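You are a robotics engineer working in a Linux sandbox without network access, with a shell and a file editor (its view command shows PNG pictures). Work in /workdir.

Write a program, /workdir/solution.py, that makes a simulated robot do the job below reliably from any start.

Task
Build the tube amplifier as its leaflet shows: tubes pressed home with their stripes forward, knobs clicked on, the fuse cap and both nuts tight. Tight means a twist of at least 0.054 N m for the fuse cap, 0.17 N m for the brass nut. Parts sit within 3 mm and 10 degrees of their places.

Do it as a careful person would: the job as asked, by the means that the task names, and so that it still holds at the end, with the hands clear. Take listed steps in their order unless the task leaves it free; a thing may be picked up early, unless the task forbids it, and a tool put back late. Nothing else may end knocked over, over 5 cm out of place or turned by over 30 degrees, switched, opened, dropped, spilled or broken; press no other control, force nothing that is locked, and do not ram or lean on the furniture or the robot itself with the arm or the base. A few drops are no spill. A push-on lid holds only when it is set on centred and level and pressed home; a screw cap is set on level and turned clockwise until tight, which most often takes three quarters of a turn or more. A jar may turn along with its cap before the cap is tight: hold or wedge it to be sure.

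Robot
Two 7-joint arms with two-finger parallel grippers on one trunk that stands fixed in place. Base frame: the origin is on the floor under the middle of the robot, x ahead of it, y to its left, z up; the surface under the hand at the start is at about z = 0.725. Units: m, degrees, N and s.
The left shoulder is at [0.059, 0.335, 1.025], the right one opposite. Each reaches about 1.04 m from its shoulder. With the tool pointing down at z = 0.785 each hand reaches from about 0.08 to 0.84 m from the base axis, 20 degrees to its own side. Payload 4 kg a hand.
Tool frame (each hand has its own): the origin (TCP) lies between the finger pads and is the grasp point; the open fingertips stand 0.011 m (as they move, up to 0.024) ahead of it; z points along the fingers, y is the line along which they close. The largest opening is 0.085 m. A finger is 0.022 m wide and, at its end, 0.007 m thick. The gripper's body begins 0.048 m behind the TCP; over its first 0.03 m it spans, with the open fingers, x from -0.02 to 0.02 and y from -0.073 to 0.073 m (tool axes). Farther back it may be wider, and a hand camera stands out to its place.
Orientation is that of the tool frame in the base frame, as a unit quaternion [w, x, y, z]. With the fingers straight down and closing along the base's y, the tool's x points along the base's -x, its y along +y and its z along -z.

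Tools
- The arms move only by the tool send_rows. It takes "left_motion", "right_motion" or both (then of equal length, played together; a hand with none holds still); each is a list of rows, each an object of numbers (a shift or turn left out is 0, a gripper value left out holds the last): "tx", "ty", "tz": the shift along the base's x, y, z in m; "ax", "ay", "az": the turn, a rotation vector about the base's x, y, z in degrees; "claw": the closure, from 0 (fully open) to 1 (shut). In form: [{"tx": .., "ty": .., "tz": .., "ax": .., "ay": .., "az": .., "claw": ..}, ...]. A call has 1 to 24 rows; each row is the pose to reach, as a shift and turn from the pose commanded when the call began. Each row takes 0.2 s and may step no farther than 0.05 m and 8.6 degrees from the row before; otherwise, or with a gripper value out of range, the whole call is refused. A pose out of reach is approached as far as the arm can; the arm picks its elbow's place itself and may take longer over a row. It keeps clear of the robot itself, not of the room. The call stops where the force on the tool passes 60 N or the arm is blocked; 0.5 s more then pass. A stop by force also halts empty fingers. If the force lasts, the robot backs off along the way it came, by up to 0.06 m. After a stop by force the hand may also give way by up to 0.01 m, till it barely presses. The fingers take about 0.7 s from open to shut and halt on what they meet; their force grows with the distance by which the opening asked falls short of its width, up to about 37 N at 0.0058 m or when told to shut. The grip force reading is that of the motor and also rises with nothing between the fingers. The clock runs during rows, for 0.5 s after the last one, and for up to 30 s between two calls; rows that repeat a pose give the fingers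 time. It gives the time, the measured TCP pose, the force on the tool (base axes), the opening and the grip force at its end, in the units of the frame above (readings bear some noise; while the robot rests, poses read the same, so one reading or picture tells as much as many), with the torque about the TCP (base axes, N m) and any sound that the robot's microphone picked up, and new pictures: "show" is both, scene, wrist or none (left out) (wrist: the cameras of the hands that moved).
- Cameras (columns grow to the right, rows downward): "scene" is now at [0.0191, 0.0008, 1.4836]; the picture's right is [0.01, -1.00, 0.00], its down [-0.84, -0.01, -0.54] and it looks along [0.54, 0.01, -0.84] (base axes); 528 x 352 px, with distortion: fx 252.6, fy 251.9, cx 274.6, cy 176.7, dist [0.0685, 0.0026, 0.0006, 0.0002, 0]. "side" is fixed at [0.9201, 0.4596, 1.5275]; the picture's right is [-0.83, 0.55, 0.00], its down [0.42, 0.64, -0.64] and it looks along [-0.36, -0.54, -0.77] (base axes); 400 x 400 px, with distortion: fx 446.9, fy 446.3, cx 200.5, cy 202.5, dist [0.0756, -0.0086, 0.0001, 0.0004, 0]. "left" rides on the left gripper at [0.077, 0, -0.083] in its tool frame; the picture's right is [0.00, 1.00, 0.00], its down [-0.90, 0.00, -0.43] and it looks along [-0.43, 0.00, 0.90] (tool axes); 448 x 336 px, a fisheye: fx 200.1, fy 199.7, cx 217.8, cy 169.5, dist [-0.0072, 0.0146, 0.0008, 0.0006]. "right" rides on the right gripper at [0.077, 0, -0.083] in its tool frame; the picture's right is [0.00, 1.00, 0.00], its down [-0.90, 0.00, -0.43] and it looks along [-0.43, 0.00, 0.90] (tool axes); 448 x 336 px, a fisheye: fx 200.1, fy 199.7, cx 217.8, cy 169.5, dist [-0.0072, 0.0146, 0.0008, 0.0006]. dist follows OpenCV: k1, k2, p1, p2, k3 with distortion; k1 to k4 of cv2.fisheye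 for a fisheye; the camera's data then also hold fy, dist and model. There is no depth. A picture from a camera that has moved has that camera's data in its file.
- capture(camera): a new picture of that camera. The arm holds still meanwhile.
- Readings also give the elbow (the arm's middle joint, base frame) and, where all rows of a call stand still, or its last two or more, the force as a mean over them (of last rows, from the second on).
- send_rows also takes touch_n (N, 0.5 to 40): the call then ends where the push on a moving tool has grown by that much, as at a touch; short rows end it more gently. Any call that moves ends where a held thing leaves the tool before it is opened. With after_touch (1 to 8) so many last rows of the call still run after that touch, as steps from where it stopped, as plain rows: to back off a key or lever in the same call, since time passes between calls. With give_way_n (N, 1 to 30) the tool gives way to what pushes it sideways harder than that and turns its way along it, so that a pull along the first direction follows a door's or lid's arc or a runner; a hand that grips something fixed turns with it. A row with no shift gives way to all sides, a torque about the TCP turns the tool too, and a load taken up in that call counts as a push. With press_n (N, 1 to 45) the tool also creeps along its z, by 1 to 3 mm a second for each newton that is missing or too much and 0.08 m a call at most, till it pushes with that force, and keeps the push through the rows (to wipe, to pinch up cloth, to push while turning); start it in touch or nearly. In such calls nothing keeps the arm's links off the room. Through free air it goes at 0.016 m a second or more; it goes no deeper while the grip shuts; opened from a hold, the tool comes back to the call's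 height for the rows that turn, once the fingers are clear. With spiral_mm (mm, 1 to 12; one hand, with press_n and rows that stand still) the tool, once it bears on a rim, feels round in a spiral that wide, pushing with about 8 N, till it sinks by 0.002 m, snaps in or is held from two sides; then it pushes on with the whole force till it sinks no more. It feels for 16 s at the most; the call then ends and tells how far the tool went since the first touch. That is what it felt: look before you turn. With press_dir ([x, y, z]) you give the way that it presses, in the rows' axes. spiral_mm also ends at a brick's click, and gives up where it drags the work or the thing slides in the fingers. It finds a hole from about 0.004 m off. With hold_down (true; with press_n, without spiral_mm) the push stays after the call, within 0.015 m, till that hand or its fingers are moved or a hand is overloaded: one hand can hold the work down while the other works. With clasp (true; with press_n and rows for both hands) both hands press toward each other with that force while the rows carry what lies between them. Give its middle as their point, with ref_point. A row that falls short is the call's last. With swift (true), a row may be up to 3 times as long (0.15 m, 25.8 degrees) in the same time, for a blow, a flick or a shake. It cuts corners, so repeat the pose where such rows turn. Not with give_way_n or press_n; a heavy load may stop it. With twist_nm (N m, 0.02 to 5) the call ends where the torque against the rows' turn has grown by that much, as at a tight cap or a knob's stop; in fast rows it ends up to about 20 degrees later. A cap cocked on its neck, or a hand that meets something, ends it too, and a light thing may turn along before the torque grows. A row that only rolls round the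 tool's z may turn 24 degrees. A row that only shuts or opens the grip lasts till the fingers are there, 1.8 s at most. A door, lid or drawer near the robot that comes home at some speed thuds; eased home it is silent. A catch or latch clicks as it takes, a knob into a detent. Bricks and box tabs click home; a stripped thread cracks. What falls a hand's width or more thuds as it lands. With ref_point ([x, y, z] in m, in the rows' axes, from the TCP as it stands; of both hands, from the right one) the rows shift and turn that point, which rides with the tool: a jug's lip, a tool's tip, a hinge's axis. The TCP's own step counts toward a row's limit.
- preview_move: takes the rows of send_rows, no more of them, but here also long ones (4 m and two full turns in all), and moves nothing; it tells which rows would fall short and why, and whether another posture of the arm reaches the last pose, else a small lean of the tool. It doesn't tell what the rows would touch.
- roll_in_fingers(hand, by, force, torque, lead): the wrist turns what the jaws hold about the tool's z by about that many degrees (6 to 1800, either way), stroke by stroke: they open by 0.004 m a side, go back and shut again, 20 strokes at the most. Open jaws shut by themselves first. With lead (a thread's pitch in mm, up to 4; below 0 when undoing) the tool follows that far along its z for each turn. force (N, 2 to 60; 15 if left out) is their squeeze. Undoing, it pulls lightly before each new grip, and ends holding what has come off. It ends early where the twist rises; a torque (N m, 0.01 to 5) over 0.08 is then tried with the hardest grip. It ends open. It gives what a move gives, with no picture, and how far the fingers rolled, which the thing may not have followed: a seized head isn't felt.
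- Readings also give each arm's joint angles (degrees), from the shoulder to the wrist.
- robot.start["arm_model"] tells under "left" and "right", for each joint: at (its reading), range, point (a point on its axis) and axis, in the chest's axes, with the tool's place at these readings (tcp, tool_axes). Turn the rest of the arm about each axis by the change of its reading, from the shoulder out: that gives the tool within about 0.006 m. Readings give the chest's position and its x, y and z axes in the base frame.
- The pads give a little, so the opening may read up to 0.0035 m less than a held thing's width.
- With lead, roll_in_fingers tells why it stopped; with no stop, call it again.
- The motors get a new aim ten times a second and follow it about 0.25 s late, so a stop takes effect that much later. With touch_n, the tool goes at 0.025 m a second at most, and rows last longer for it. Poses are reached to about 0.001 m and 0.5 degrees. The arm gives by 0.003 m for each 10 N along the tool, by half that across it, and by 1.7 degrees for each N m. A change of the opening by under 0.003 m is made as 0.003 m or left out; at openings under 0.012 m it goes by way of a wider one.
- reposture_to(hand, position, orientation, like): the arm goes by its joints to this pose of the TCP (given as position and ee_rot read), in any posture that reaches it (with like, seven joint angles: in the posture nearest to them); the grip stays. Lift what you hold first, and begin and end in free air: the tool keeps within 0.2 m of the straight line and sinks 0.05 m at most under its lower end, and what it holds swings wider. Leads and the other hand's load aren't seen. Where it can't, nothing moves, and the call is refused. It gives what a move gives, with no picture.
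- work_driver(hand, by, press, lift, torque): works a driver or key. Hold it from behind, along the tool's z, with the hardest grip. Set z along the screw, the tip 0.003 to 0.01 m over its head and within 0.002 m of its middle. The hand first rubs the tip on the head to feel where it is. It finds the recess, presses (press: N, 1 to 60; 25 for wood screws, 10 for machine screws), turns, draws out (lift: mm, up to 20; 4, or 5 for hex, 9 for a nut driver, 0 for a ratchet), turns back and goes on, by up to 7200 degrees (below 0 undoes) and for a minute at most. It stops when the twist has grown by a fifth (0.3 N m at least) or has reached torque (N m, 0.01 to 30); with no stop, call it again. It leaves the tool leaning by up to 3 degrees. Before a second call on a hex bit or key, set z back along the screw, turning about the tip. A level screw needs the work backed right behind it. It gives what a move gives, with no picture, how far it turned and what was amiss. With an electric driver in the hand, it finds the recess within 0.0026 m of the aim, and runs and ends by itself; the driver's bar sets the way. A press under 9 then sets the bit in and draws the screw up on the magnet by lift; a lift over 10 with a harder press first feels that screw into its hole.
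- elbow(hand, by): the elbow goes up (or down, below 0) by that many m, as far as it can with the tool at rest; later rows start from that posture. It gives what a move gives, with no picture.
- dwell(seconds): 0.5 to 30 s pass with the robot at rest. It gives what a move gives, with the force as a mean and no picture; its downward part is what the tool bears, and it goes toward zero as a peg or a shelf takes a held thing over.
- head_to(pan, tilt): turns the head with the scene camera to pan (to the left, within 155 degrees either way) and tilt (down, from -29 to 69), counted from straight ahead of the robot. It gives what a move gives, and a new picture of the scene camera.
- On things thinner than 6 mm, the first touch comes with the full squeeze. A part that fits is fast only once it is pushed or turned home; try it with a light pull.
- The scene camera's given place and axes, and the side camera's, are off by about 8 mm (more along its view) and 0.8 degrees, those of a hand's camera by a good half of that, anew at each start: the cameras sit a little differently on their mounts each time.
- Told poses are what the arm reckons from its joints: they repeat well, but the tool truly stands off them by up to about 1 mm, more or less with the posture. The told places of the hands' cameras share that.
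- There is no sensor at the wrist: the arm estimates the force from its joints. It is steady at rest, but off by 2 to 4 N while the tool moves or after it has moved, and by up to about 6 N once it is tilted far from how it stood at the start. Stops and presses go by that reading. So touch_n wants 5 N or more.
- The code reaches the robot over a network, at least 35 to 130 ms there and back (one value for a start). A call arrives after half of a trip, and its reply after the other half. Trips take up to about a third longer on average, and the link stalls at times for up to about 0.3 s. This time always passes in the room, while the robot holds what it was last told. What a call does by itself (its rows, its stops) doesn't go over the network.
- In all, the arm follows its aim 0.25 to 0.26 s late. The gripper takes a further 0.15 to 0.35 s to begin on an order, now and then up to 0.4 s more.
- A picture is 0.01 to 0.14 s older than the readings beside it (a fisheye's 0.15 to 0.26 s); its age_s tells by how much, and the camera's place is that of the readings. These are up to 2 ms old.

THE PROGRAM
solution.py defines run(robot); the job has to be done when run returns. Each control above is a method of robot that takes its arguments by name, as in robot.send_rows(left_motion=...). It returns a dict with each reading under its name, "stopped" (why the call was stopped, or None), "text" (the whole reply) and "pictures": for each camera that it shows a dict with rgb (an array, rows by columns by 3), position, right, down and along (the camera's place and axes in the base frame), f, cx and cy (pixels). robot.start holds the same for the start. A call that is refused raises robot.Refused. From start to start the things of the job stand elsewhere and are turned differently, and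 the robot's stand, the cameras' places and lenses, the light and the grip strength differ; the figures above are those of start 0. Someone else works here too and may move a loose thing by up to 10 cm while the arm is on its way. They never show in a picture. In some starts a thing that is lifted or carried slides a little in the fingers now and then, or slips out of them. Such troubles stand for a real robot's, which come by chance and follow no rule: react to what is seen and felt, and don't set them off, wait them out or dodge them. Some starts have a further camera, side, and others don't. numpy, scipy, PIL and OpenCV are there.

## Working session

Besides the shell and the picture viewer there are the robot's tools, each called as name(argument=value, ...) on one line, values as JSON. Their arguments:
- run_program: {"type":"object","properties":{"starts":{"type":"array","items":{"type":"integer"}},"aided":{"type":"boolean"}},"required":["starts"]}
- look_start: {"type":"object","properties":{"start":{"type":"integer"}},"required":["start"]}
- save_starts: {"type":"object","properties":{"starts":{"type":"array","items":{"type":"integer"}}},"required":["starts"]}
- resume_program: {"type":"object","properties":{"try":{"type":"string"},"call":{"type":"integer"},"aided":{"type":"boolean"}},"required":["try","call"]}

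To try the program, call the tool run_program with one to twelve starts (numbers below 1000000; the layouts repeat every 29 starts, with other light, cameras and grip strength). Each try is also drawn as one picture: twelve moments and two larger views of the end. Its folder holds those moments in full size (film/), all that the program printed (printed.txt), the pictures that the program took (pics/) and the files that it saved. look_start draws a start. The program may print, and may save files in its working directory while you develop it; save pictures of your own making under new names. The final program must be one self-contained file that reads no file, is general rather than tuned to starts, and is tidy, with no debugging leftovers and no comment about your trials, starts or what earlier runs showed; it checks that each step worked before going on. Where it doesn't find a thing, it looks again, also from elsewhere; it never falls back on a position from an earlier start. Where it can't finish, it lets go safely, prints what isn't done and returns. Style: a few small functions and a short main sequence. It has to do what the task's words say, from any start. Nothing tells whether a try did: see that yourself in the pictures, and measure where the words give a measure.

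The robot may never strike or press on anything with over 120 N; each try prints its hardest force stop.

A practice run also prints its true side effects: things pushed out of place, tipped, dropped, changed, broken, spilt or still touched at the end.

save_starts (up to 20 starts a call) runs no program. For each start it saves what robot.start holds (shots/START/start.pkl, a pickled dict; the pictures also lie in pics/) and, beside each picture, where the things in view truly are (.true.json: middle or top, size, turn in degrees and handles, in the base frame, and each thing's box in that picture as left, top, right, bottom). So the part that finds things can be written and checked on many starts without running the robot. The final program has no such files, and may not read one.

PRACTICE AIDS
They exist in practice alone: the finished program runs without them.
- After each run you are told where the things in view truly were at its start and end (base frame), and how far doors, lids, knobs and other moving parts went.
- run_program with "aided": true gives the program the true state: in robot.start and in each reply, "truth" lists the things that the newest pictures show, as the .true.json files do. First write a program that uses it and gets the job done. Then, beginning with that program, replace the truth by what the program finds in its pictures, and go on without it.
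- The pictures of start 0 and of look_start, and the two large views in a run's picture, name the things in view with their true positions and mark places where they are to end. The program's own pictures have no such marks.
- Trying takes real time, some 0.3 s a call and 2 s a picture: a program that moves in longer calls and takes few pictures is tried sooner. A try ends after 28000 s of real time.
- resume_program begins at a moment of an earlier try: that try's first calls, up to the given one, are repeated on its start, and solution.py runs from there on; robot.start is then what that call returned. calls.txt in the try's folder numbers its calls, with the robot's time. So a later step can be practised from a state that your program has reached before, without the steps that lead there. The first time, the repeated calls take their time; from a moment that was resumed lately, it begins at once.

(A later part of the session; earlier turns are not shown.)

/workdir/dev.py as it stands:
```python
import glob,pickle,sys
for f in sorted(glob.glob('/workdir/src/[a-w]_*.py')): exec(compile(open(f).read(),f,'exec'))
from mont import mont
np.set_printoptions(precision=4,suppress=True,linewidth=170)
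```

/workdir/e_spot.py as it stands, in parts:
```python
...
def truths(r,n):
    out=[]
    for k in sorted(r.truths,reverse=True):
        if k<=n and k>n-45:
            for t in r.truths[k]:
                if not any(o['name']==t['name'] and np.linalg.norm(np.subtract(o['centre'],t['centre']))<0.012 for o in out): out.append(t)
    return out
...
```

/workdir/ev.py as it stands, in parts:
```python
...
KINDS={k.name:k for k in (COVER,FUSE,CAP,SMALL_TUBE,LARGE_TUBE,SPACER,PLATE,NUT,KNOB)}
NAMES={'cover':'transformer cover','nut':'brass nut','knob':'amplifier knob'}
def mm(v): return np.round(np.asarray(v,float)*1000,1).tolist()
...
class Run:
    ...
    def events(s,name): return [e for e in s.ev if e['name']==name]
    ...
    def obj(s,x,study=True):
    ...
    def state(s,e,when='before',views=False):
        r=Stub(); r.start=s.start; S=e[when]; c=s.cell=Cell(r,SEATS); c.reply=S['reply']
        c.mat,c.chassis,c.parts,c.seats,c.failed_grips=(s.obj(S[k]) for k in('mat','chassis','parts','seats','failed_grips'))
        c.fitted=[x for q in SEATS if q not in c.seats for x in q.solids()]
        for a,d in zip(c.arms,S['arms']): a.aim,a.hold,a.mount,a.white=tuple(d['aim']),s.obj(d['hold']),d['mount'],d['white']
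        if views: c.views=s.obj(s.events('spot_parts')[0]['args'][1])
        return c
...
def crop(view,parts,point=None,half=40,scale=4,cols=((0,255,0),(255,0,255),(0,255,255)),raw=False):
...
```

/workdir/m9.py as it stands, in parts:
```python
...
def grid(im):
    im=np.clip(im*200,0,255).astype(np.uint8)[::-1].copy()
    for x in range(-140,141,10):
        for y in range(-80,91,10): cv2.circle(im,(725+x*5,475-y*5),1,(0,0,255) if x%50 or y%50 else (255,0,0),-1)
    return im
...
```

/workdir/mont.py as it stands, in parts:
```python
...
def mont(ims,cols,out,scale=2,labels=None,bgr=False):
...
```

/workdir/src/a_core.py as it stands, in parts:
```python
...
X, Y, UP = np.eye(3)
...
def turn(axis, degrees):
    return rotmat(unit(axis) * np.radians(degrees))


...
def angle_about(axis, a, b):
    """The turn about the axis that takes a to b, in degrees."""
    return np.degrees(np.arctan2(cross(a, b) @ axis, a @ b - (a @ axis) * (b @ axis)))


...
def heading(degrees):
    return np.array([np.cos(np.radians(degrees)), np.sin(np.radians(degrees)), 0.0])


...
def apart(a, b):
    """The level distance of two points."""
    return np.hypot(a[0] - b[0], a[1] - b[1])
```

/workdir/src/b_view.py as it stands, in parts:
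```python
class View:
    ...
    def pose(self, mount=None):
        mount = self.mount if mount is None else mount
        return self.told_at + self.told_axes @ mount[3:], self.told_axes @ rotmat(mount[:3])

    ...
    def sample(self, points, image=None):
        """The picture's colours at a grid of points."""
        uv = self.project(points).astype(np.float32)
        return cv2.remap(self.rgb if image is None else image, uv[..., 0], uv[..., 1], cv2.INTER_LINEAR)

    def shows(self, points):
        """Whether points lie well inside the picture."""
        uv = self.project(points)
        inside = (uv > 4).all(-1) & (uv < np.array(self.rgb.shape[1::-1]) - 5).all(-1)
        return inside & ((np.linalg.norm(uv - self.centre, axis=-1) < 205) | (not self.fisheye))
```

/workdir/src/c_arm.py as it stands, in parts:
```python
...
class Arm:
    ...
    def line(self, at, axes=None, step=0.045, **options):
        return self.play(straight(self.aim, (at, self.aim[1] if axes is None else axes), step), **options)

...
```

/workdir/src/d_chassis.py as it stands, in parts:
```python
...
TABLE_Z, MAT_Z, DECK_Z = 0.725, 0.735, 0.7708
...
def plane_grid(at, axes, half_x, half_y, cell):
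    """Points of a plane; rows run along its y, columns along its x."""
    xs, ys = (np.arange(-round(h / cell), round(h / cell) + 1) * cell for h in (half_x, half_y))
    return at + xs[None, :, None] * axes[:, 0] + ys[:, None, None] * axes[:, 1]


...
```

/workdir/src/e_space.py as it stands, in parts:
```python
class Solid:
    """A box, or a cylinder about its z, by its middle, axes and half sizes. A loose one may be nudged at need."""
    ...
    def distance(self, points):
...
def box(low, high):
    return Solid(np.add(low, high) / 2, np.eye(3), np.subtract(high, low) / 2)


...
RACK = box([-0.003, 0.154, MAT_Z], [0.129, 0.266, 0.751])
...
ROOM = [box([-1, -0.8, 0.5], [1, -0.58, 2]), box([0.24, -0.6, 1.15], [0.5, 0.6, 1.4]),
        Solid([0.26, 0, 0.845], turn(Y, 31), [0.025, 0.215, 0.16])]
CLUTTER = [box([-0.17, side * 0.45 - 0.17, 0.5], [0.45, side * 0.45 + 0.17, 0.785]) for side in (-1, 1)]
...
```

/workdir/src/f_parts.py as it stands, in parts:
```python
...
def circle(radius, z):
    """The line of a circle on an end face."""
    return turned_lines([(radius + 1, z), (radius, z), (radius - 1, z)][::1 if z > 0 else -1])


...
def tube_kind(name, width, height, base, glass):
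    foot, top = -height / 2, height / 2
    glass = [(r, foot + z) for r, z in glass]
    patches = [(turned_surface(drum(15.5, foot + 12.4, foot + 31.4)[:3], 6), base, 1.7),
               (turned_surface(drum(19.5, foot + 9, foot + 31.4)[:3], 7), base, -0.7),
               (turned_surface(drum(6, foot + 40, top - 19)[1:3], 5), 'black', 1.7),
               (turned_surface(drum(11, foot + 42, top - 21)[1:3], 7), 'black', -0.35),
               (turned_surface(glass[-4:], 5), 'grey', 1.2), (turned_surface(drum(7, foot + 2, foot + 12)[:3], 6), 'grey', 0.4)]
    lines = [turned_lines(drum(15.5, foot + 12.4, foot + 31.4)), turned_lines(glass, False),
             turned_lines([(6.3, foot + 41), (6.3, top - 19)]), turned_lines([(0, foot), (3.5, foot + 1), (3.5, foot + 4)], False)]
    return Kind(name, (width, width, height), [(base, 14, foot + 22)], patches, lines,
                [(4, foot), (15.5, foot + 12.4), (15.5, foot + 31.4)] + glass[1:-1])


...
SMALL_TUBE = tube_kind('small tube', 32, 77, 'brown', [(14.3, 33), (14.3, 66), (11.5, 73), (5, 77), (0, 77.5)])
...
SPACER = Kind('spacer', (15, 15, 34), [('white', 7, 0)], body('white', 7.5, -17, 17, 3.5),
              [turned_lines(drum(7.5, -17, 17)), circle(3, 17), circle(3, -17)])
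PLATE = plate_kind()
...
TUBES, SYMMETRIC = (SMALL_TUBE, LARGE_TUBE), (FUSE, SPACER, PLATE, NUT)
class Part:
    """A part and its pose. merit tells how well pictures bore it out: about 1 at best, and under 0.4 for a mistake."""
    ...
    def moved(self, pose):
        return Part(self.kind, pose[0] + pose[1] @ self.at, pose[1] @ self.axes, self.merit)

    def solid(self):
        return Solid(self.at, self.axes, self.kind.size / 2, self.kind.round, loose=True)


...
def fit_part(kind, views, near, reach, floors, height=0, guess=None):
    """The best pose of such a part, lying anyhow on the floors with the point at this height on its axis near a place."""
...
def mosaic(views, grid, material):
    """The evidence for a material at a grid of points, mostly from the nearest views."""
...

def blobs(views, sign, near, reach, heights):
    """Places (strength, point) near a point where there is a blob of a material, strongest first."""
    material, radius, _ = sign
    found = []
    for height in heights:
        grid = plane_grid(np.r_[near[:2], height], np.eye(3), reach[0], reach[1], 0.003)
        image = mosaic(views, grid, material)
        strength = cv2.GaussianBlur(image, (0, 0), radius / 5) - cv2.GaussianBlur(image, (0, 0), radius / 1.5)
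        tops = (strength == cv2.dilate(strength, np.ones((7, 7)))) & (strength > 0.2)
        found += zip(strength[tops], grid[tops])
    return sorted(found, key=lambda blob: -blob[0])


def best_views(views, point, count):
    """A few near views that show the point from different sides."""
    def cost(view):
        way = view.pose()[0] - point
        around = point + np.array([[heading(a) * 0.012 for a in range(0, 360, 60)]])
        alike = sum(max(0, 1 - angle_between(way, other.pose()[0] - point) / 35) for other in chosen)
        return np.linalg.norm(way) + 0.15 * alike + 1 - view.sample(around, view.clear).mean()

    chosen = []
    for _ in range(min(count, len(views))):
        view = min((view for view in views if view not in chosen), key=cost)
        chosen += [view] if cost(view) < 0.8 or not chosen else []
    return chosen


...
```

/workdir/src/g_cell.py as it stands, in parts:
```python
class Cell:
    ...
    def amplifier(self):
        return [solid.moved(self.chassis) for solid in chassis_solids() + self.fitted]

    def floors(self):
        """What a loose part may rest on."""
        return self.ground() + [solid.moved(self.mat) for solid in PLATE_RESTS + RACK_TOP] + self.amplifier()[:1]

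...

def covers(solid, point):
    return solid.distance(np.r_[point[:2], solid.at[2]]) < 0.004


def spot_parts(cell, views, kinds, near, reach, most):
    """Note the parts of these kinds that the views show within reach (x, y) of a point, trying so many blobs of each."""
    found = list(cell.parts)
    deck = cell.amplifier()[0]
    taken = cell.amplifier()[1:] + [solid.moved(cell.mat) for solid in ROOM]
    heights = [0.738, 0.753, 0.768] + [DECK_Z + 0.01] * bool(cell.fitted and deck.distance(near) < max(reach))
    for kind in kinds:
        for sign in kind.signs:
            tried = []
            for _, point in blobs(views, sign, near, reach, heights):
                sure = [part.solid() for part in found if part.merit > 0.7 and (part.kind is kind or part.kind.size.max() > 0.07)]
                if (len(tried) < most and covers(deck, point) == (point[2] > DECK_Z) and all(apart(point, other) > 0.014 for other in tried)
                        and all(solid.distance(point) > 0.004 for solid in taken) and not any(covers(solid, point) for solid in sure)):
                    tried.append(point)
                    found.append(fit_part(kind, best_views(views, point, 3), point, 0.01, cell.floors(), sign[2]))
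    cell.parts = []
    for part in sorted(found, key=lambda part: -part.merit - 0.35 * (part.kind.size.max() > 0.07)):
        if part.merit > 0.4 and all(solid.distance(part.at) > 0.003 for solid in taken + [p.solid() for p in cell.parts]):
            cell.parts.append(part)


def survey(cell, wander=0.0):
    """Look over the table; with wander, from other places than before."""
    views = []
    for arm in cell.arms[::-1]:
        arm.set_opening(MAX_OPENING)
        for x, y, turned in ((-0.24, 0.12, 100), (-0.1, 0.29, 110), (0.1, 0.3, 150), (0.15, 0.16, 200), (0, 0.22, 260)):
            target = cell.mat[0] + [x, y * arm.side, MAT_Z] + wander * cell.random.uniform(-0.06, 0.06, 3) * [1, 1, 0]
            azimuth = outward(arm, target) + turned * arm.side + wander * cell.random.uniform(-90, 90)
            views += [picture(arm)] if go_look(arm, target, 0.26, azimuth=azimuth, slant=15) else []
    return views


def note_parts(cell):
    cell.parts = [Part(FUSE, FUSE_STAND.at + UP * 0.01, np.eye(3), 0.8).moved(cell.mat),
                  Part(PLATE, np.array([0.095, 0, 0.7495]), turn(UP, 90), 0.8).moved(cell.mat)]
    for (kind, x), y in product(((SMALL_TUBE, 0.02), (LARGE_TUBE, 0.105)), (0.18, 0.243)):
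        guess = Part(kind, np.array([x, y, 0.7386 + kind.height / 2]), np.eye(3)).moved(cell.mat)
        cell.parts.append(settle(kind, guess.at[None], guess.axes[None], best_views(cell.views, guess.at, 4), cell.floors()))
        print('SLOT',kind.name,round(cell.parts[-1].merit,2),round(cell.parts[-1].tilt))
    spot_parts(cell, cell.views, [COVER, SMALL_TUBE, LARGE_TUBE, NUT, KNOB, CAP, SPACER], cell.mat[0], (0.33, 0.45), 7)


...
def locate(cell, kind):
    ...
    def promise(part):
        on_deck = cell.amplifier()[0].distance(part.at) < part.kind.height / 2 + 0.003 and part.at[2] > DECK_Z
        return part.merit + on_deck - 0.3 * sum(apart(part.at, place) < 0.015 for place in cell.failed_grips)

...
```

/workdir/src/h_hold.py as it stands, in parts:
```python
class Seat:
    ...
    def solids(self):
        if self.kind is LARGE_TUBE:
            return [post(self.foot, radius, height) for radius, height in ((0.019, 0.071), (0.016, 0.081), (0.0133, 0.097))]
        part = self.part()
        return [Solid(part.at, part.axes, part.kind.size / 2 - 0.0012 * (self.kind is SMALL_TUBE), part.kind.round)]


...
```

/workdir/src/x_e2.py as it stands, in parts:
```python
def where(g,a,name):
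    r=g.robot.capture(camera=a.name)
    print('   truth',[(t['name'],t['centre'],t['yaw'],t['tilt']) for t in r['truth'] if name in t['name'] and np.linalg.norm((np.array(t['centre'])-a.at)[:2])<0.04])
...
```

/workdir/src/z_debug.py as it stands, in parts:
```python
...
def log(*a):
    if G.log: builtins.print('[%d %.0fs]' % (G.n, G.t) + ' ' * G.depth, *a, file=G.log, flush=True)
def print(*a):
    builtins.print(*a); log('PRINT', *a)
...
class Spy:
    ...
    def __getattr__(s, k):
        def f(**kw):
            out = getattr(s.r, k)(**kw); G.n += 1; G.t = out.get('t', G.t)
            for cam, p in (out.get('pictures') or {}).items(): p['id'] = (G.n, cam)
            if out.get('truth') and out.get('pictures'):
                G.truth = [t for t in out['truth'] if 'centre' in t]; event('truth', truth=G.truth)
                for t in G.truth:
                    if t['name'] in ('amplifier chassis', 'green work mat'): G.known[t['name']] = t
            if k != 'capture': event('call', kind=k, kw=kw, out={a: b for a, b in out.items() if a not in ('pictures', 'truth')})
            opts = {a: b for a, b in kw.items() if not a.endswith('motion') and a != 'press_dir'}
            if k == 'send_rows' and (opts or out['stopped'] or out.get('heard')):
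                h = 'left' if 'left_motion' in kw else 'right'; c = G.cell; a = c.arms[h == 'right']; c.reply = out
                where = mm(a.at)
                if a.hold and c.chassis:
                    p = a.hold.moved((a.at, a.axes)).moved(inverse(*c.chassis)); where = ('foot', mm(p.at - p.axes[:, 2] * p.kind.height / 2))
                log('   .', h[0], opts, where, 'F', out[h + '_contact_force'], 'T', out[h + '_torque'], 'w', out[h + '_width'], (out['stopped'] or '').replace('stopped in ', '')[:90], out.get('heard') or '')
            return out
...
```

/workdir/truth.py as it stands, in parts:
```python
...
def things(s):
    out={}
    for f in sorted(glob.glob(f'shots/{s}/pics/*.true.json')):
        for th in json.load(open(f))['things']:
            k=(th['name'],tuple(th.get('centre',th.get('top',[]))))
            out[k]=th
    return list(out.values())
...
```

```bash
cd /workdir && cat > t2.py <<'E'
from ev import *
ims=[];labels=[]
for d,at in (((22,8),(.76,-.18,.745)),((22,23),(.77,-.18,.74)),((21,19),(.81,-.26,.733)),((22,21),(.72,.18,.77))):
    r=Run(*d); e=r.events('spot_parts')[0]; c=r.state(e,views=True)
    from e_spot import truths
    t=min(truths(r,e['n']),key=lambda t:np.linalg.norm(np.subtract(t['centre'],at))); at=np.array(t['centre'])
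    kind=SPACER if t['name']=='spacer' else SMALL_TUBE
    B=blobs(c.views,kind.signs[0],c.mat[0],(0.33,0.45),[0.738,0.753,0.768])
    print(d,t['name'],[(i,round(float(s),2),mm(p-at)) for i,(s,p) in enumerate(B) if apart(p,at)<0.025],[round(float(s),2) for s,_ in B[:40:4]])
    print(' room',[round(float(s.moved(c.mat).distance(at)),3) for s in ROOM])
    V=best_views(c.views,at,3); p=fit_part(kind,V,at,0.01,c.floors(),0); print(' ',mm(p.at-at),p.tilt,p.merit)
    for v in V: ims.append(crop(v,[p],point=at,half=30,scale=4))
    g=plane_grid(np.r_[c.mat[0][:2],0.753],np.eye(3),0.33,0.45,0.003)
    if d[1]==8: m=np.clip((mosaic(c.views,g,'white')+1)*127,0,255).astype(np.uint8); ims2=cv2.cvtColor(m,cv2.COLOR_GRAY2RGB); 
r=Run(22,13); e=r.events('spot_parts')[0]; c=r.state(e); views=r.obj(e['args'][1],study=False)
at=np.array([.86,-.41,.74])
for v in sorted([v for v in views if v.shows(at)],key=lambda v:np.linalg.norm(v.pose()[0]-at))[:2]: ims.append(crop(v,[],point=at,half=120,scale=1))
ims.append(np.ascontiguousarray(ims2[30:270,:]))
mont(ims,6,'v/a.png',1)
E
python t2.py
```

```text
(22, 8) spacer [(78, 0.46, [2.0, 3.0, 11.0]), (125, 0.35, [-4.0, -0.0, 26.0])] [0.94, 0.86, 0.79, 0.75, 0.74, 0.72, 0.69, 0.68, 0.65, 0.59]
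 room [0.439, 0.418, 0.018]
  [1.0, 0.1, -0.7] 2.280812525360317 0.7052280325235049
(22, 23) spacer [(31, 0.64, [-8.0, -1.5, 1.0]), (130, 0.32, [7.0, -4.5, 31.0])] [0.97, 0.88, 0.75, 0.72, 0.71, 0.7, 0.66, 0.65, 0.64, 0.61]
 room [0.494, 0.422, 0.009]
  [-4.5, -5.6, 2.7] 79.26986202690276 0.4896664947546084
(21, 19) spacer [(6, 0.81, [-6.5, 2.0, 6.0]), (74, 0.44, [-18.5, 5.0, 36.0]), (83, 0.42, [11.5, -19.0, 36.0]), (113, 0.35, [-15.5, 2.0, 21.0])] [1.02, 0.89, 0.78, 0.74, 0.71, 0.7, 0.66, 0.63, 0.61, 0.6]
 room [0.389, 0.425, 0.001]
  [-0.8, -1.6, 0.6] 90.18269076035975 0.5228660656098066
(22, 21) small tube [(26, 0.2, [-14.0, 3.0, 1.0])] [1.04, 0.69, 0.57, 0.3, 0.23, 0.22, 0.21]
 room [0.754, 0.424, 0.108]
  [1.8, -1.7, -2.6] 91.21961467602443 0.13297029349888095
```

View /workdir/v/a.png

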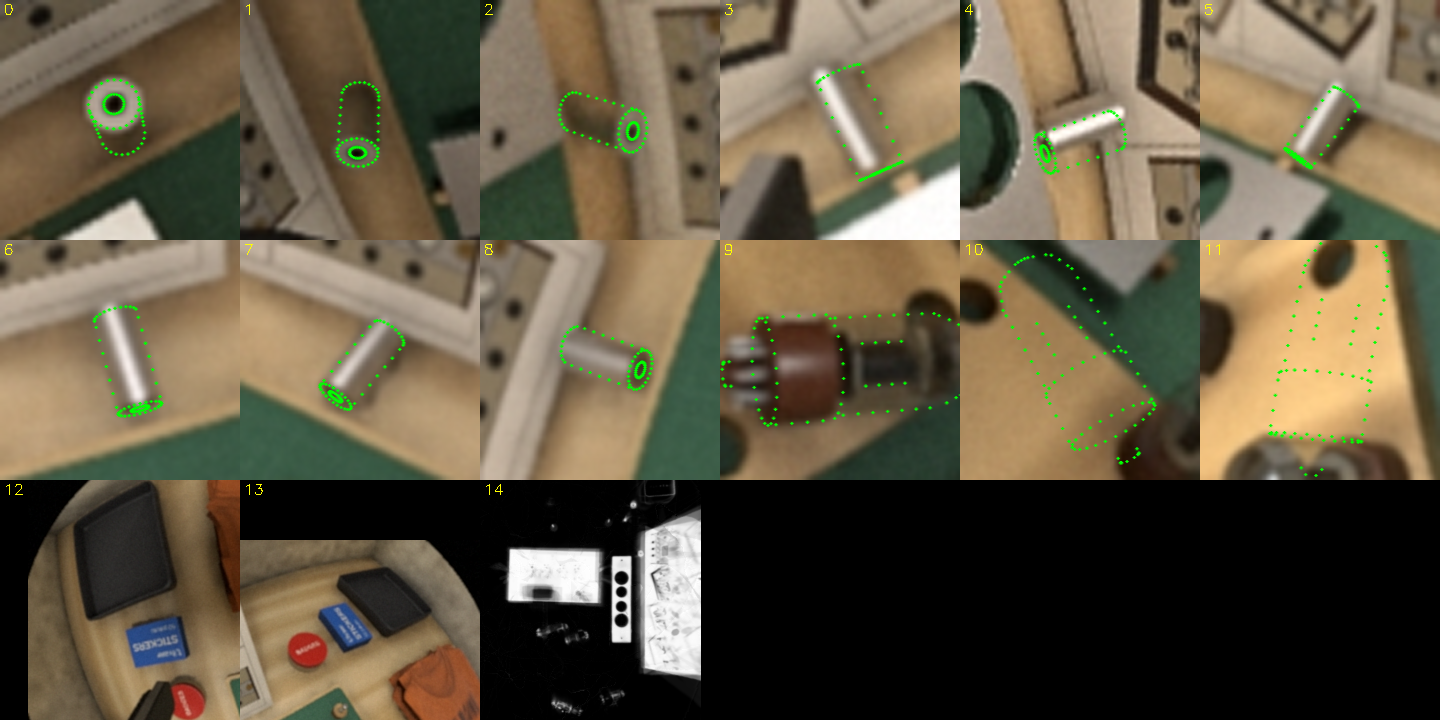

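```bash
cd /workdir && cat > t2.py <<'E'
from ev import *
from e_spot import truths
ims=[]
for d in ((22,8),(21,19),(22,23)):
    r=Run(*d); e=r.events('spot_parts')[0]; c=r.state(e); views=r.obj(e['args'][1],study=False)
    T=truths(r,e['n']); mat=[t for t in T if t['name']=='green work mat'][0]
    print(d,'mat err',mm(c.mat[0]-mat['centre']),mat['yaw'],round(angle_about(UP,X,c.mat[1][:,0]),1))
    for t in T:
        if not any(NAMES.get(k,k)==t['name'] for k in KINDS): print('  ',t['name'],mm(np.subtract(t['centre'],c.mat[0])),mm(t['size']),t['yaw'],t.get('tilt'))
    if d[1]==19:
        g=plane_grid(c.mat[0]+c.mat[1]@[0.18,-0.13,0.725],c.mat[1],0.08,0.14,0.0007)
        for v in sorted(views,key=lambda v:np.linalg.norm(v.pose()[0]-g[200,114]))[:6]:
            im=np.ascontiguousarray(v.sample(g).astype(np.uint8))
            for x in (0.14,0.16,0.18,0.2): cv2.line(im,(int((x-0.1)/0.0007),0),(int((x-0.1)/0.0007),20),(255,0,0))
            cv2.line(im,(0,int((-0.215+0.27)/0.0007)),(20,int((-0.215+0.27)/0.0007)),(255,0,0))
            ims.append(im)
mont(ims,6,'v/a.png',1)
E
python t2.py
```

```text
Traceback (most recent call last):
  File "/workdir/t2.py", line 6, in <module>
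    T=truths(r,e['n']); mat=[t for t in T if t['name']=='green work mat'][0]
                            ~~~~~~~~~~~~~~~~~~~~~~~~~~~~~~~~~~~~~~~~~~~~~^^^
IndexError: list index out of range
```

View /workdir/v/a.png

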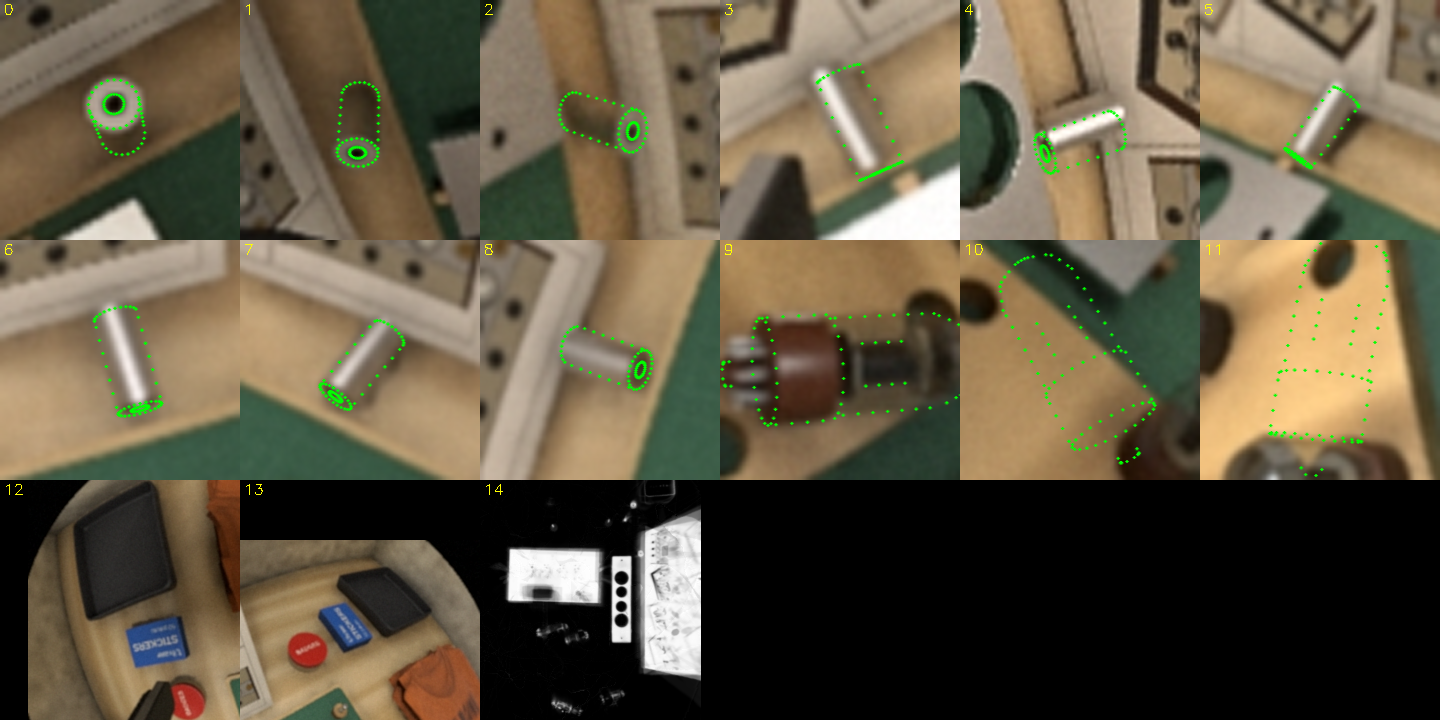

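```bash
cd /workdir && cat truth.py && python - <<'E'
s=open('t2.py').read()
s=s.replace("T=truths(r,e['n']);","from truth import things; T=things(d[1]);")
open('t2.py','w').write(s)
E
python t2.py
```

```text
import json,glob
def things(s):
    out={}
    for f in sorted(glob.glob(f'shots/{s}/pics/*.true.json')):
        for th in json.load(open(f))['things']:
            k=(th['name'],tuple(th.get('centre',th.get('top',[]))))
            out[k]=th
    return list(out.values())
if __name__=='__main__':
  for s in range(29):
    print(s)
    for th in sorted(things(s),key=lambda t:t['name']):
        if 'size' not in th: print('   ??',th); continue
        print('  %-18s'%th['name'],th['centre'],th['yaw'],th['tilt'],th['foot_top_z'], th['size'] if s==0 else '', {k:v for k,v in th.items() if k not in('name','centre','size','yaw','tilt','foot_top_z','box')} or '')Traceback (most recent call last):
  File "/workdir/t2.py", line 6, in <module>
    from truth import things; T=things(d[1]); mat=[t for t in T if t['name']=='green work mat'][0]
                                                  ~~~~~~~~~~~~~~~~~~~~~~~~~~~~~~~~~~~~~~~~~~~~~^^^
IndexError: list index out of range
```

```bash
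cd /workdir && python - <<'E'
from truth import things
print(sorted({t['name'] for t in things(8)}))
E
python - <<'E'
s=open('/workdir/t2.py').read()
s=s.replace("mat=[t for t in T if t['name']=='green work mat'][0]","mat=[t for t in T if t['name']=='guard plate'][0]").replace("mm(c.mat[0]-mat['centre'])","mm(c.mat[0]+c.mat[1]@[.095,0,0]-mat['centre'])")
open('/workdir/t2.py','w').write(s)
E
python t2.py
```

```text
['amplifier chassis', 'amplifier knob', 'brass nut', 'folded orange t-shirt', 'fuse cap', 'guard plate', 'large tube', 'small tube', 'spacer', 'transformer cover']
(22, 8) mat err [1.0, 4.0, -749.0] -90.0 0.0
   amplifier chassis [-112.0, -74.0, 776.0] [274.0, 152.0, 86.0] 2.0 1
   folded orange t-shirt [-16.0, -447.0, 756.0] [215.0, 244.0, 21.0] -89.0 0
(21, 19) mat err [2.5, 3.7, -749.0] -89.0 1.0
   amplifier chassis [-141.5, -25.0, 775.0] [274.0, 152.0, 86.0] -29.0 3
   folded orange t-shirt [-2.5, -468.0, 756.0] [215.0, 244.0, 21.0] -89.0 0
(22, 23) mat err [2.0, 1.5, -749.0] -90.0 0.0
   amplifier chassis [-128.0, -11.5, 775.0] [274.0, 152.0, 86.0] 11.0 2
   green work mat [-2.0, -1.5, 738.0] [540.0, 280.0, 26.0] -90.0 0
```

View /workdir/v/a.png

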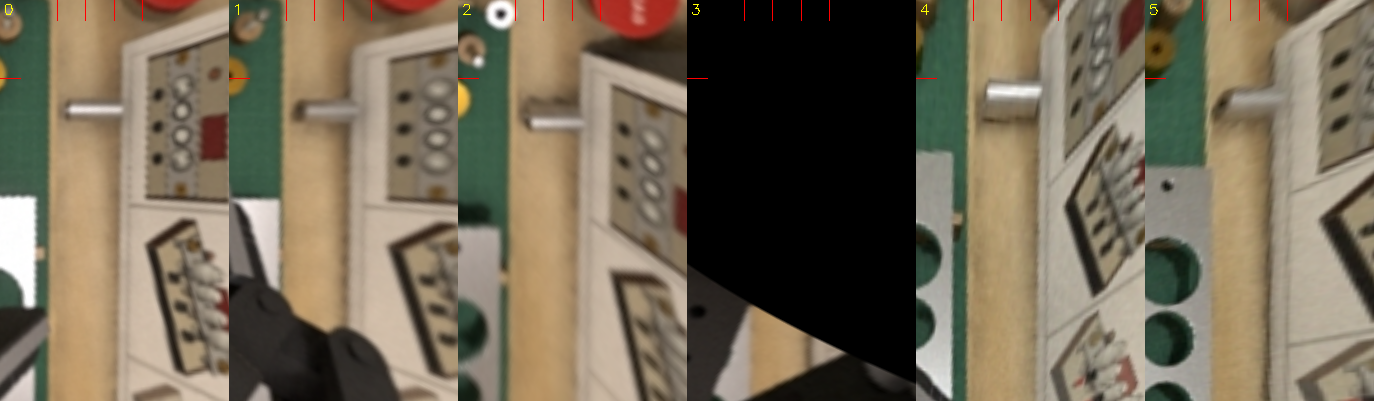

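```bash
cd /workdir && cat > t2.py <<'E'
from ev import *
ims=[]
for d in ((22,8),(21,19),(22,23),(22,20),(22,28)):
    r=Run(*d); e=r.events('spot_parts')[0]; c=r.state(e); views=r.obj(e['args'][1],study=False)
    mid=c.mat[0]+[0.22,0,0.8]
    V=[v for v in views if v.shows(mid)]
    best=[]
    for x0 in np.arange(0.176,0.2,0.002):
      for sl in np.arange(20,36,1.5):
        ax=c.mat[1]@turn(Y,sl); g=plane_grid(c.mat[0]+c.mat[1]@[x0,0,0.725]+ax[:,2]*0.08,np.c_[ax[:,1],ax[:,2]],0.15,0.07,0.002)
        S=np.array([np.log(v.sample(g)[...,1]+10) for v in V]); S=np.array([s-cv2.GaussianBlur(s,(0,0),6) for s in S]).clip(-.5,.5)
        best.append((float((S.mean(0)**2).mean()),round(x0,3),sl))
    b=max(best); print(d,len(V),b)
    x0,sl=b[1:]; ax=c.mat[1]@turn(Y,sl); g=plane_grid(c.mat[0]+c.mat[1]@[x0,0,0.725]+ax[:,2]*0.15,np.c_[-ax[:,1],-ax[:,2]],0.3,0.2,0.002)
    W=np.array([v.sample(g) for v in V]); W[W==0]=np.nan
    ims.append(np.nan_to_num(np.nanmedian(W,0)).astype(np.uint8))
mont(ims,3,'v/a.png',1)
E
python t2.py 2>&1 | grep -v Warn
```

```text
  ims.append(np.nan_to_num(np.nanmedian(W,0)).astype(np.uint8))
(22, 8) 4 (0.024380721151828766, np.float64(0.176), np.float64(26.0))
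(21, 19) 7 (0.022372417151927948, np.float64(0.18), np.float64(29.0))
(22, 23) 8 (0.016923444345593452, np.float64(0.176), np.float64(24.5))
(22, 20) 8 (0.015835464000701904, np.float64(0.176), np.float64(24.5))
(22, 28) 8 (0.018596427515149117, np.float64(0.176), np.float64(21.5))
```

View /workdir/v/a.png

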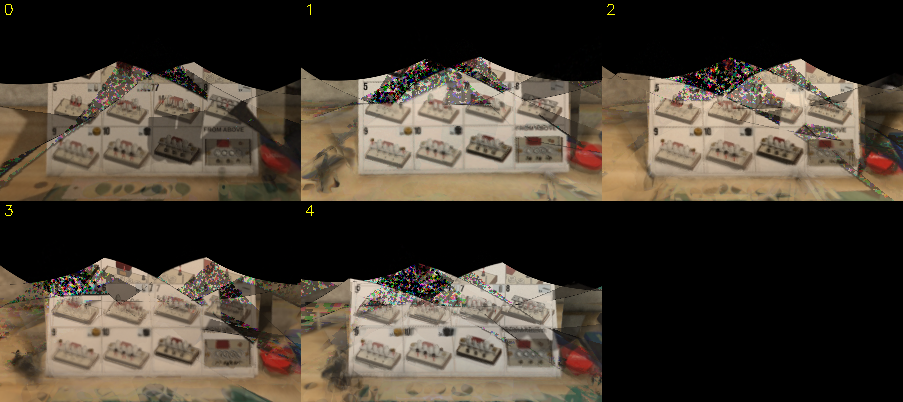

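```bash
cd /workdir && python - <<'E'
p='src/e_space.py'; s=open(p).read()
s=s.replace("Solid([0.26, 0, 0.845], turn(Y, 31), [0.025, 0.215, 0.16])]","Solid([0.262, 0, 0.85], turn(Y, 27), [0.02, 0.215, 0.155])]\nBEHIND_LEAFLET = box([0.187, -0.235, 0.5], [0.6, 0.235, 1])")
open(p,'w').write(s)
p='src/f_parts.py'; s=open(p).read()
old=s[s.index("def blobs("):s.index("def best_views")]
s=s.replace(old,'''def blobs(views, sign, grid, known):
    """Places (strength, point) of a level grid where there is a blob of a material, and none of the known solids."""
    material, radius, _ = sign
    free = np.all([solid.distance(grid * [1, 1, 0] + UP * solid.at[2]) > 0.004 for solid in known], 0)
    image = np.where(free, mosaic(views, grid, material), np.float32(-0.6))
    strength = cv2.GaussianBlur(image, (0, 0), radius / 5) - cv2.GaussianBlur(image, (0, 0), radius / 1.5)
    tops = (strength == cv2.dilate(strength, np.ones((7, 7)))) & (strength > 0.2) & free
    return list(zip(strength[tops], grid[tops]))


''')
s=s.replace("[:3], 7), base, -0.7)","[:3], 7), base, -0.85)").replace("'black', -0.35)","'black', -0.55)")
open(p,'w').write(s)
p='src/g_cell.py'; s=open(p).read()
old=s[s.index("def covers("):s.index("def survey(")]
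s=s.replace(old,'''def spot_parts(cell, views, kinds, near, reach, most):
    """Note the parts of these kinds that the views show within reach (x, y) of a point, trying so many blobs of each."""
    found, (deck, *built) = list(cell.parts), cell.amplifier()
    grids = [plane_grid(np.r_[near[:2], height], np.eye(3), *reach, 0.003) for height in (0.738, 0.753, 0.768, DECK_Z + 0.01)]
    for kind in kinds:
        known = built + [BEHIND_LEAFLET.moved(cell.mat)] + [part.solid() for part in found if part.merit > 0.7 and part.kind.size.max() > 0.07]
        for sign in kind.signs:
            places, tried = [blob for grid in grids[:3] for blob in blobs(views, sign, grid, known + [deck])], []
            places += [blob for blob in blobs(views, sign, grids[3], known) if cell.fitted and deck.distance(blob[1]) < 0.011]
            for _, point in sorted(places, key=lambda blob: -blob[0]):
                seen = any(part.kind is kind and part.merit > 0.7 and part.solid().distance(point) < 0.008 for part in found)
                if len(tried) < most and not seen and all(apart(point, other) > 0.014 for other in tried):
                    tried.append(point)
                    found.append(fit_part(kind, best_views(views, point, 3), point, 0.01, cell.floors(), sign[2]))
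    cell.parts = []
    for part in sorted(found, key=lambda part: -part.merit - 0.35 * (part.kind.size.max() > 0.07)):
        if part.merit > 0.4 and all(solid.distance(part.at) > 0.003 for solid in built + [p.solid() for p in cell.parts]):
            cell.parts.append(part)


''')
s=s.replace("""        print('SLOT',kind.name,round(cell.parts[-1].merit,2),round(cell.parts[-1].tilt))
""","")
s=s.replace("""        return part.merit + on_deck - 0.3 * sum(""","""        home = RACK.moved(cell.mat).at if kind in TUBES else cell.mat[0]
        return part.merit + on_deck - 0.5 * apart(part.at, home) - 0.3 * sum(""")
open(p,'w').write(s)
E
time python e_spot.py 22/8 22/7 22/23 21/19 22/13 22/21
```

```text
8 cpu73: cover() e2 t178/0 m1.03; MISS spacer@[76, -18, 74]/0; FALSE spacer[79, -24, 74]0.57 spacer[79, 15, 74]0.49 spacer[79, -1, 74]0.45
7 cpu73: MISS spacer@[76, -18, 74]/0; small tube() e7 t77/54 m0.48; FALSE spacer[79, -24, 73]0.53 knob[79, -46, 74]0.53 fuse cap[91, -46, 74]0.46 spacer[79, 11, 73]0.46 fuse cap[48, -52, 75]0.43 spacer[80, -4, 74]0.43 fuse cap[79, 15, 74]0.42
23 cpu68: MISS spacer@[77, -18, 74]/73; nut() e5 t1/30 m1.01; FALSE large tube[78, -51, 77]0.73 large tube[88, -51, 74]0.66 spacer[79, -29, 74]0.58 spacer[79, 6, 74]0.43 spacer[79, -8, 73]0.40
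19 cpu71: spacer() e2 t91/90 m0.52; FALSE large tube[93, -51, 74]0.67 large tube[83, -51, 77]0.55 large tube[83, -54, 74]0.48
13 cpu78: knob() e4 t3/30 m1.03; FALSE large tube[88, -41, 74]0.66 large tube[78, -44, 74]0.50 spacer[77, -15, 73]0.54 spacer[79, 23, 73]0.44 spacer[79, 18, 73]0.43
21 cpu76: cover() e5 t100/15 m1.13; MISS spacer@[63, -29, 73]/90; MISS large tube@[82, 17, 74]/86; MISS small tube@[72, 18, 77]/92; fuse cap(knob) e0 t79/87 m0.93; FALSE large tube[83, -41, 77]0.69 large tube[83, 16, 74]0.52 spacer[84, -19, 74]0.59 spacer[85, 1, 73]0.47
real	3m55.429s
user	7m28.017s
sys	0m14.426s
```

```bash
cd /workdir && python - <<'E'
p='src/e_space.py'; s=open(p).read()
s=s.replace("box([0.187, -0.235, 0.5], [0.6, 0.235, 1])","box([0.177, -0.235, 0.5], [0.6, 0.235, 1])")
open(p,'w').write(s)
p='src/g_cell.py'; s=open(p).read()
s=s.replace("for solid in built + [p.solid() for p in cell.parts]):","for solid in known[:len(built) + 1] + [p.solid() for p in cell.parts]):")
s=s.replace("""    found, (deck, *built) = list(cell.parts), cell.amplifier()
""","""    found, (deck, *fixed) = list(cell.parts), cell.amplifier() + [BEHIND_LEAFLET.moved(cell.mat)]
""").replace("known = built + [BEHIND_LEAFLET.moved(cell.mat)] + [","known = fixed + [").replace("known[:len(built) + 1]","fixed")
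open(p,'w').write(s)
E
cat > t2.py <<'E'
from ev import *
ims=[]
for d,at in (((22,8),(.76,-.18,.745)),((22,23),(.77,-.18,.74)),((22,21),(.63,-.29,.73))):
    r=Run(*d); e=r.events('spot_parts')[0]; c=r.state(e,views=True)
    from e_spot import truths
    t=min(truths(r,e['n']),key=lambda t:np.linalg.norm(np.subtract(t['centre'],at))); at=np.array(t['centre'])
    known=c.amplifier()+[BEHIND_LEAFLET.moved(c.mat),Part(PLATE, np.array([0.095, 0, 0.7495]), turn(UP, 90), 0.8).moved(c.mat).solid()]
    G=[plane_grid(np.r_[c.mat[0][:2],h],np.eye(3),0.33,0.45,0.003) for h in (0.738,0.753,0.768)]
    B=sorted([b for g in G for b in blobs(c.views,SPACER.signs[0],g,known)],key=lambda b:-b[0])
    print(d,[(i,round(float(s),2),mm(p-at)) for i,(s,p) in enumerate(B) if apart(p,at)<0.025],[(round(float(s),2),np.round((p-c.mat[0])*100).astype(int).tolist()) for s,p in B[:14]])
    for g in G:
        m=np.clip((mosaic(c.views,g,'white')+1)*127,0,255).astype(np.uint8); im=cv2.cvtColor(m,cv2.COLOR_GRAY2RGB); u=np.round((at-g[0,0])[:2]/.003).astype(int); cv2.circle(im,u,9,(255,0,0)); ims.append(im)
mont(ims,6,'v/a.png',1)
E
python t2.py
```

```text
(22, 8) [(36, 0.55, [2.0, 3.0, 11.0]), (48, 0.52, [17.0, -0.0, 26.0]), (73, 0.38, [-4.0, -0.0, 26.0]), (75, 0.38, [-16.0, 15.0, -4.0])] [(0.92, [13, -29, 75]), (0.81, [17, 19, 77]), (0.75, [17, 17, 75]), (0.74, [-9, -39, 77]), (0.73, [12, -29, 77]), (0.72, [17, -20, 77]), (0.72, [17, 16, 77]), (0.72, [17, 20, 75]), (0.69, [6, 2, 77]), (0.69, [17, -20, 75]), (0.68, [10, -24, 75]), (0.66, [-9, -41, 77]), (0.65, [17, 9, 77]), (0.64, [17, 7, 75])]
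(22, 23) [(1, 0.79, [10.0, -1.5, 1.0]), (2, 0.76, [-8.0, -1.5, 1.0]), (30, 0.59, [10.0, -4.5, 16.0]), (37, 0.54, [10.0, -7.5, 31.0]), (87, 0.32, [-14.0, -7.5, 31.0])] [(0.97, [-2, -15, 77]), (0.79, [17, -9, 74]), (0.76, [15, -9, 74]), (0.75, [-10, -39, 77]), (0.75, [17, -19, 75]), (0.73, [17, 16, 75]), (0.72, [-9, -41, 77]), (0.68, [17, -14, 75]), (0.67, [17, 4, 75]), (0.67, [17, 0, 75]), (0.67, [17, 10, 75]), (0.67, [17, -20, 74]), (0.67, [17, -16, 75]), (0.67, [-10, -43, 75])]
(22, 21) [(1, 0.69, [-1.0, 5.0, 6.0]), (69, 0.31, [2.0, -1.0, 21.0]), (102, 0.23, [11.0, -13.0, 36.0]), (113, 0.21, [-10.0, -16.0, 36.0]), (115, 0.2, [-10.0, 2.0, 36.0])] [(0.75, [4, -29, 74]), (0.69, [-4, -29, 74]), (0.69, [6, -1, 77]), (0.69, [17, 18, 77]), (0.66, [-10, -14, 75]), (0.66, [17, 18, 75]), (0.66, [17, 10, 75]), (0.66, [17, -10, 77]), (0.65, [17, 8, 77]), (0.64, [-7, -21, 75]), (0.63, [17, 4, 75]), (0.63, [6, 10, 77]), (0.63, [6, 3, 77]), (0.63, [17, 11, 74])]
```

View /workdir/v/a.png

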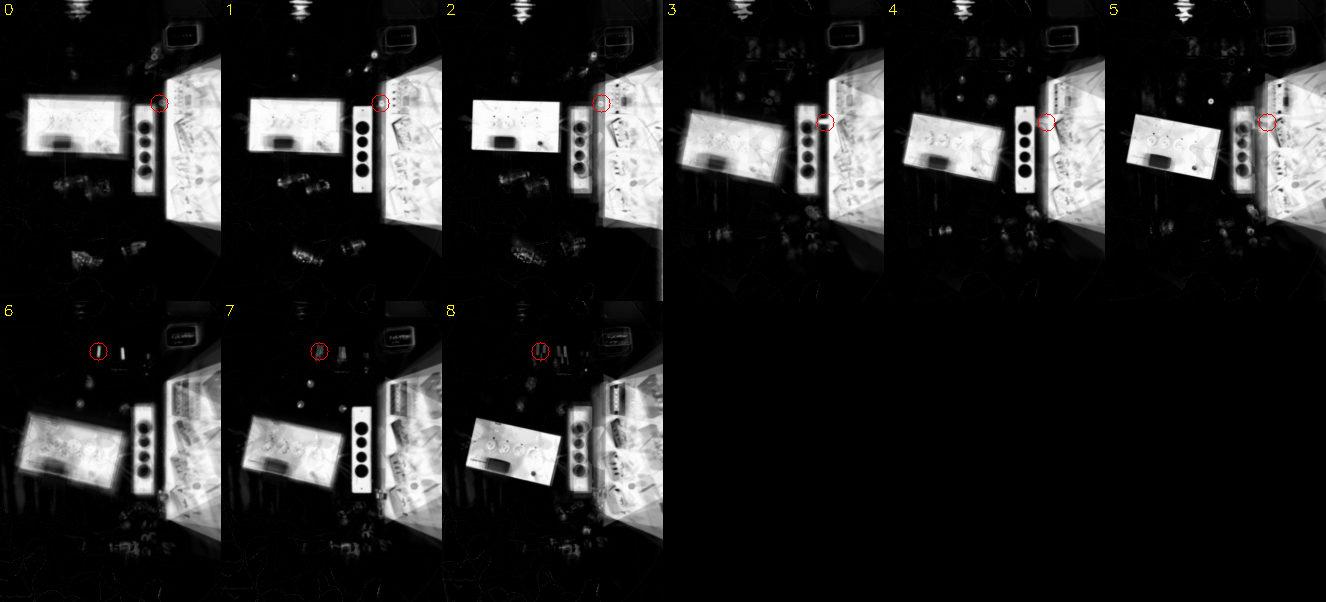

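```bash
cd /workdir && python - <<'E'
p='src/f_parts.py'; s=open(p).read()
s=s.replace("""    tops = (strength == cv2.dilate(strength, np.ones((7, 7)))) & (strength > 0.2) & free
    return list(zip(strength[tops], grid[tops]))
""","""    tops = (strength == cv2.dilate(strength, np.ones((7, 7)))) & (strength > 0.2) & free
    steps = [np.round(1.25 * radius * heading(angle)[:2]).astype(int) for angle in range(0, 180, 10)]
    ridge = np.max([np.minimum(np.roll(strength, step, (0, 1)), np.roll(strength, -step, (0, 1))) for step in steps], 0)
    return list(zip((strength - 0.8 * np.maximum(ridge, 0))[tops], grid[tops]))
""")
open(p,'w').write(s)
p='src/g_cell.py'; s=open(p).read()
s=s.replace("if part.merit > 0.4 and all(","if part.merit > 0.36 and all(")
open(p,'w').write(s)
E
time python e_spot.py 22/8 22/7 22/23 22/21
```

```text
8 cpu75: cover() e2 t178/0 m1.03; MISS spacer@[76, -18, 74]/0; FALSE fuse cap[48, -52, 74]0.39 fuse cap[51, 41, 74]0.38
7 cpu75: MISS spacer@[76, -18, 74]/0; MISS small tube@[77, 15, 76]/54; FALSE large tube[78, 14, 77]0.50 knob[79, -46, 74]0.53 fuse cap[91, -46, 74]0.46 fuse cap[48, -52, 75]0.43 spacer[51, -50, 73]0.42 spacer[51, -44, 74]0.37
23 cpu65: spacer() e8 t79/73 m0.49; nut() e5 t1/30 m1.01; FALSE large tube[78, -51, 77]0.73 large tube[88, -51, 74]0.66 spacer[51, -55, 74]0.44 fuse cap[50, -45, 73]0.39 fuse cap[78, -55, 74]0.37
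21 cpu62: cover() e5 t100/15 m1.13; MISS large tube@[82, 17, 74]/86; MISS small tube@[72, 18, 77]/92; fuse cap(knob) e0 t79/87 m0.93; FALSE large tube[83, -41, 77]0.69 large tube[83, 16, 74]0.53 fuse cap[75, -36, 74]0.40 fuse cap[54, -46, 75]0.36
real	2m32.521s
user	4m38.385s
sys	0m21.557s
```

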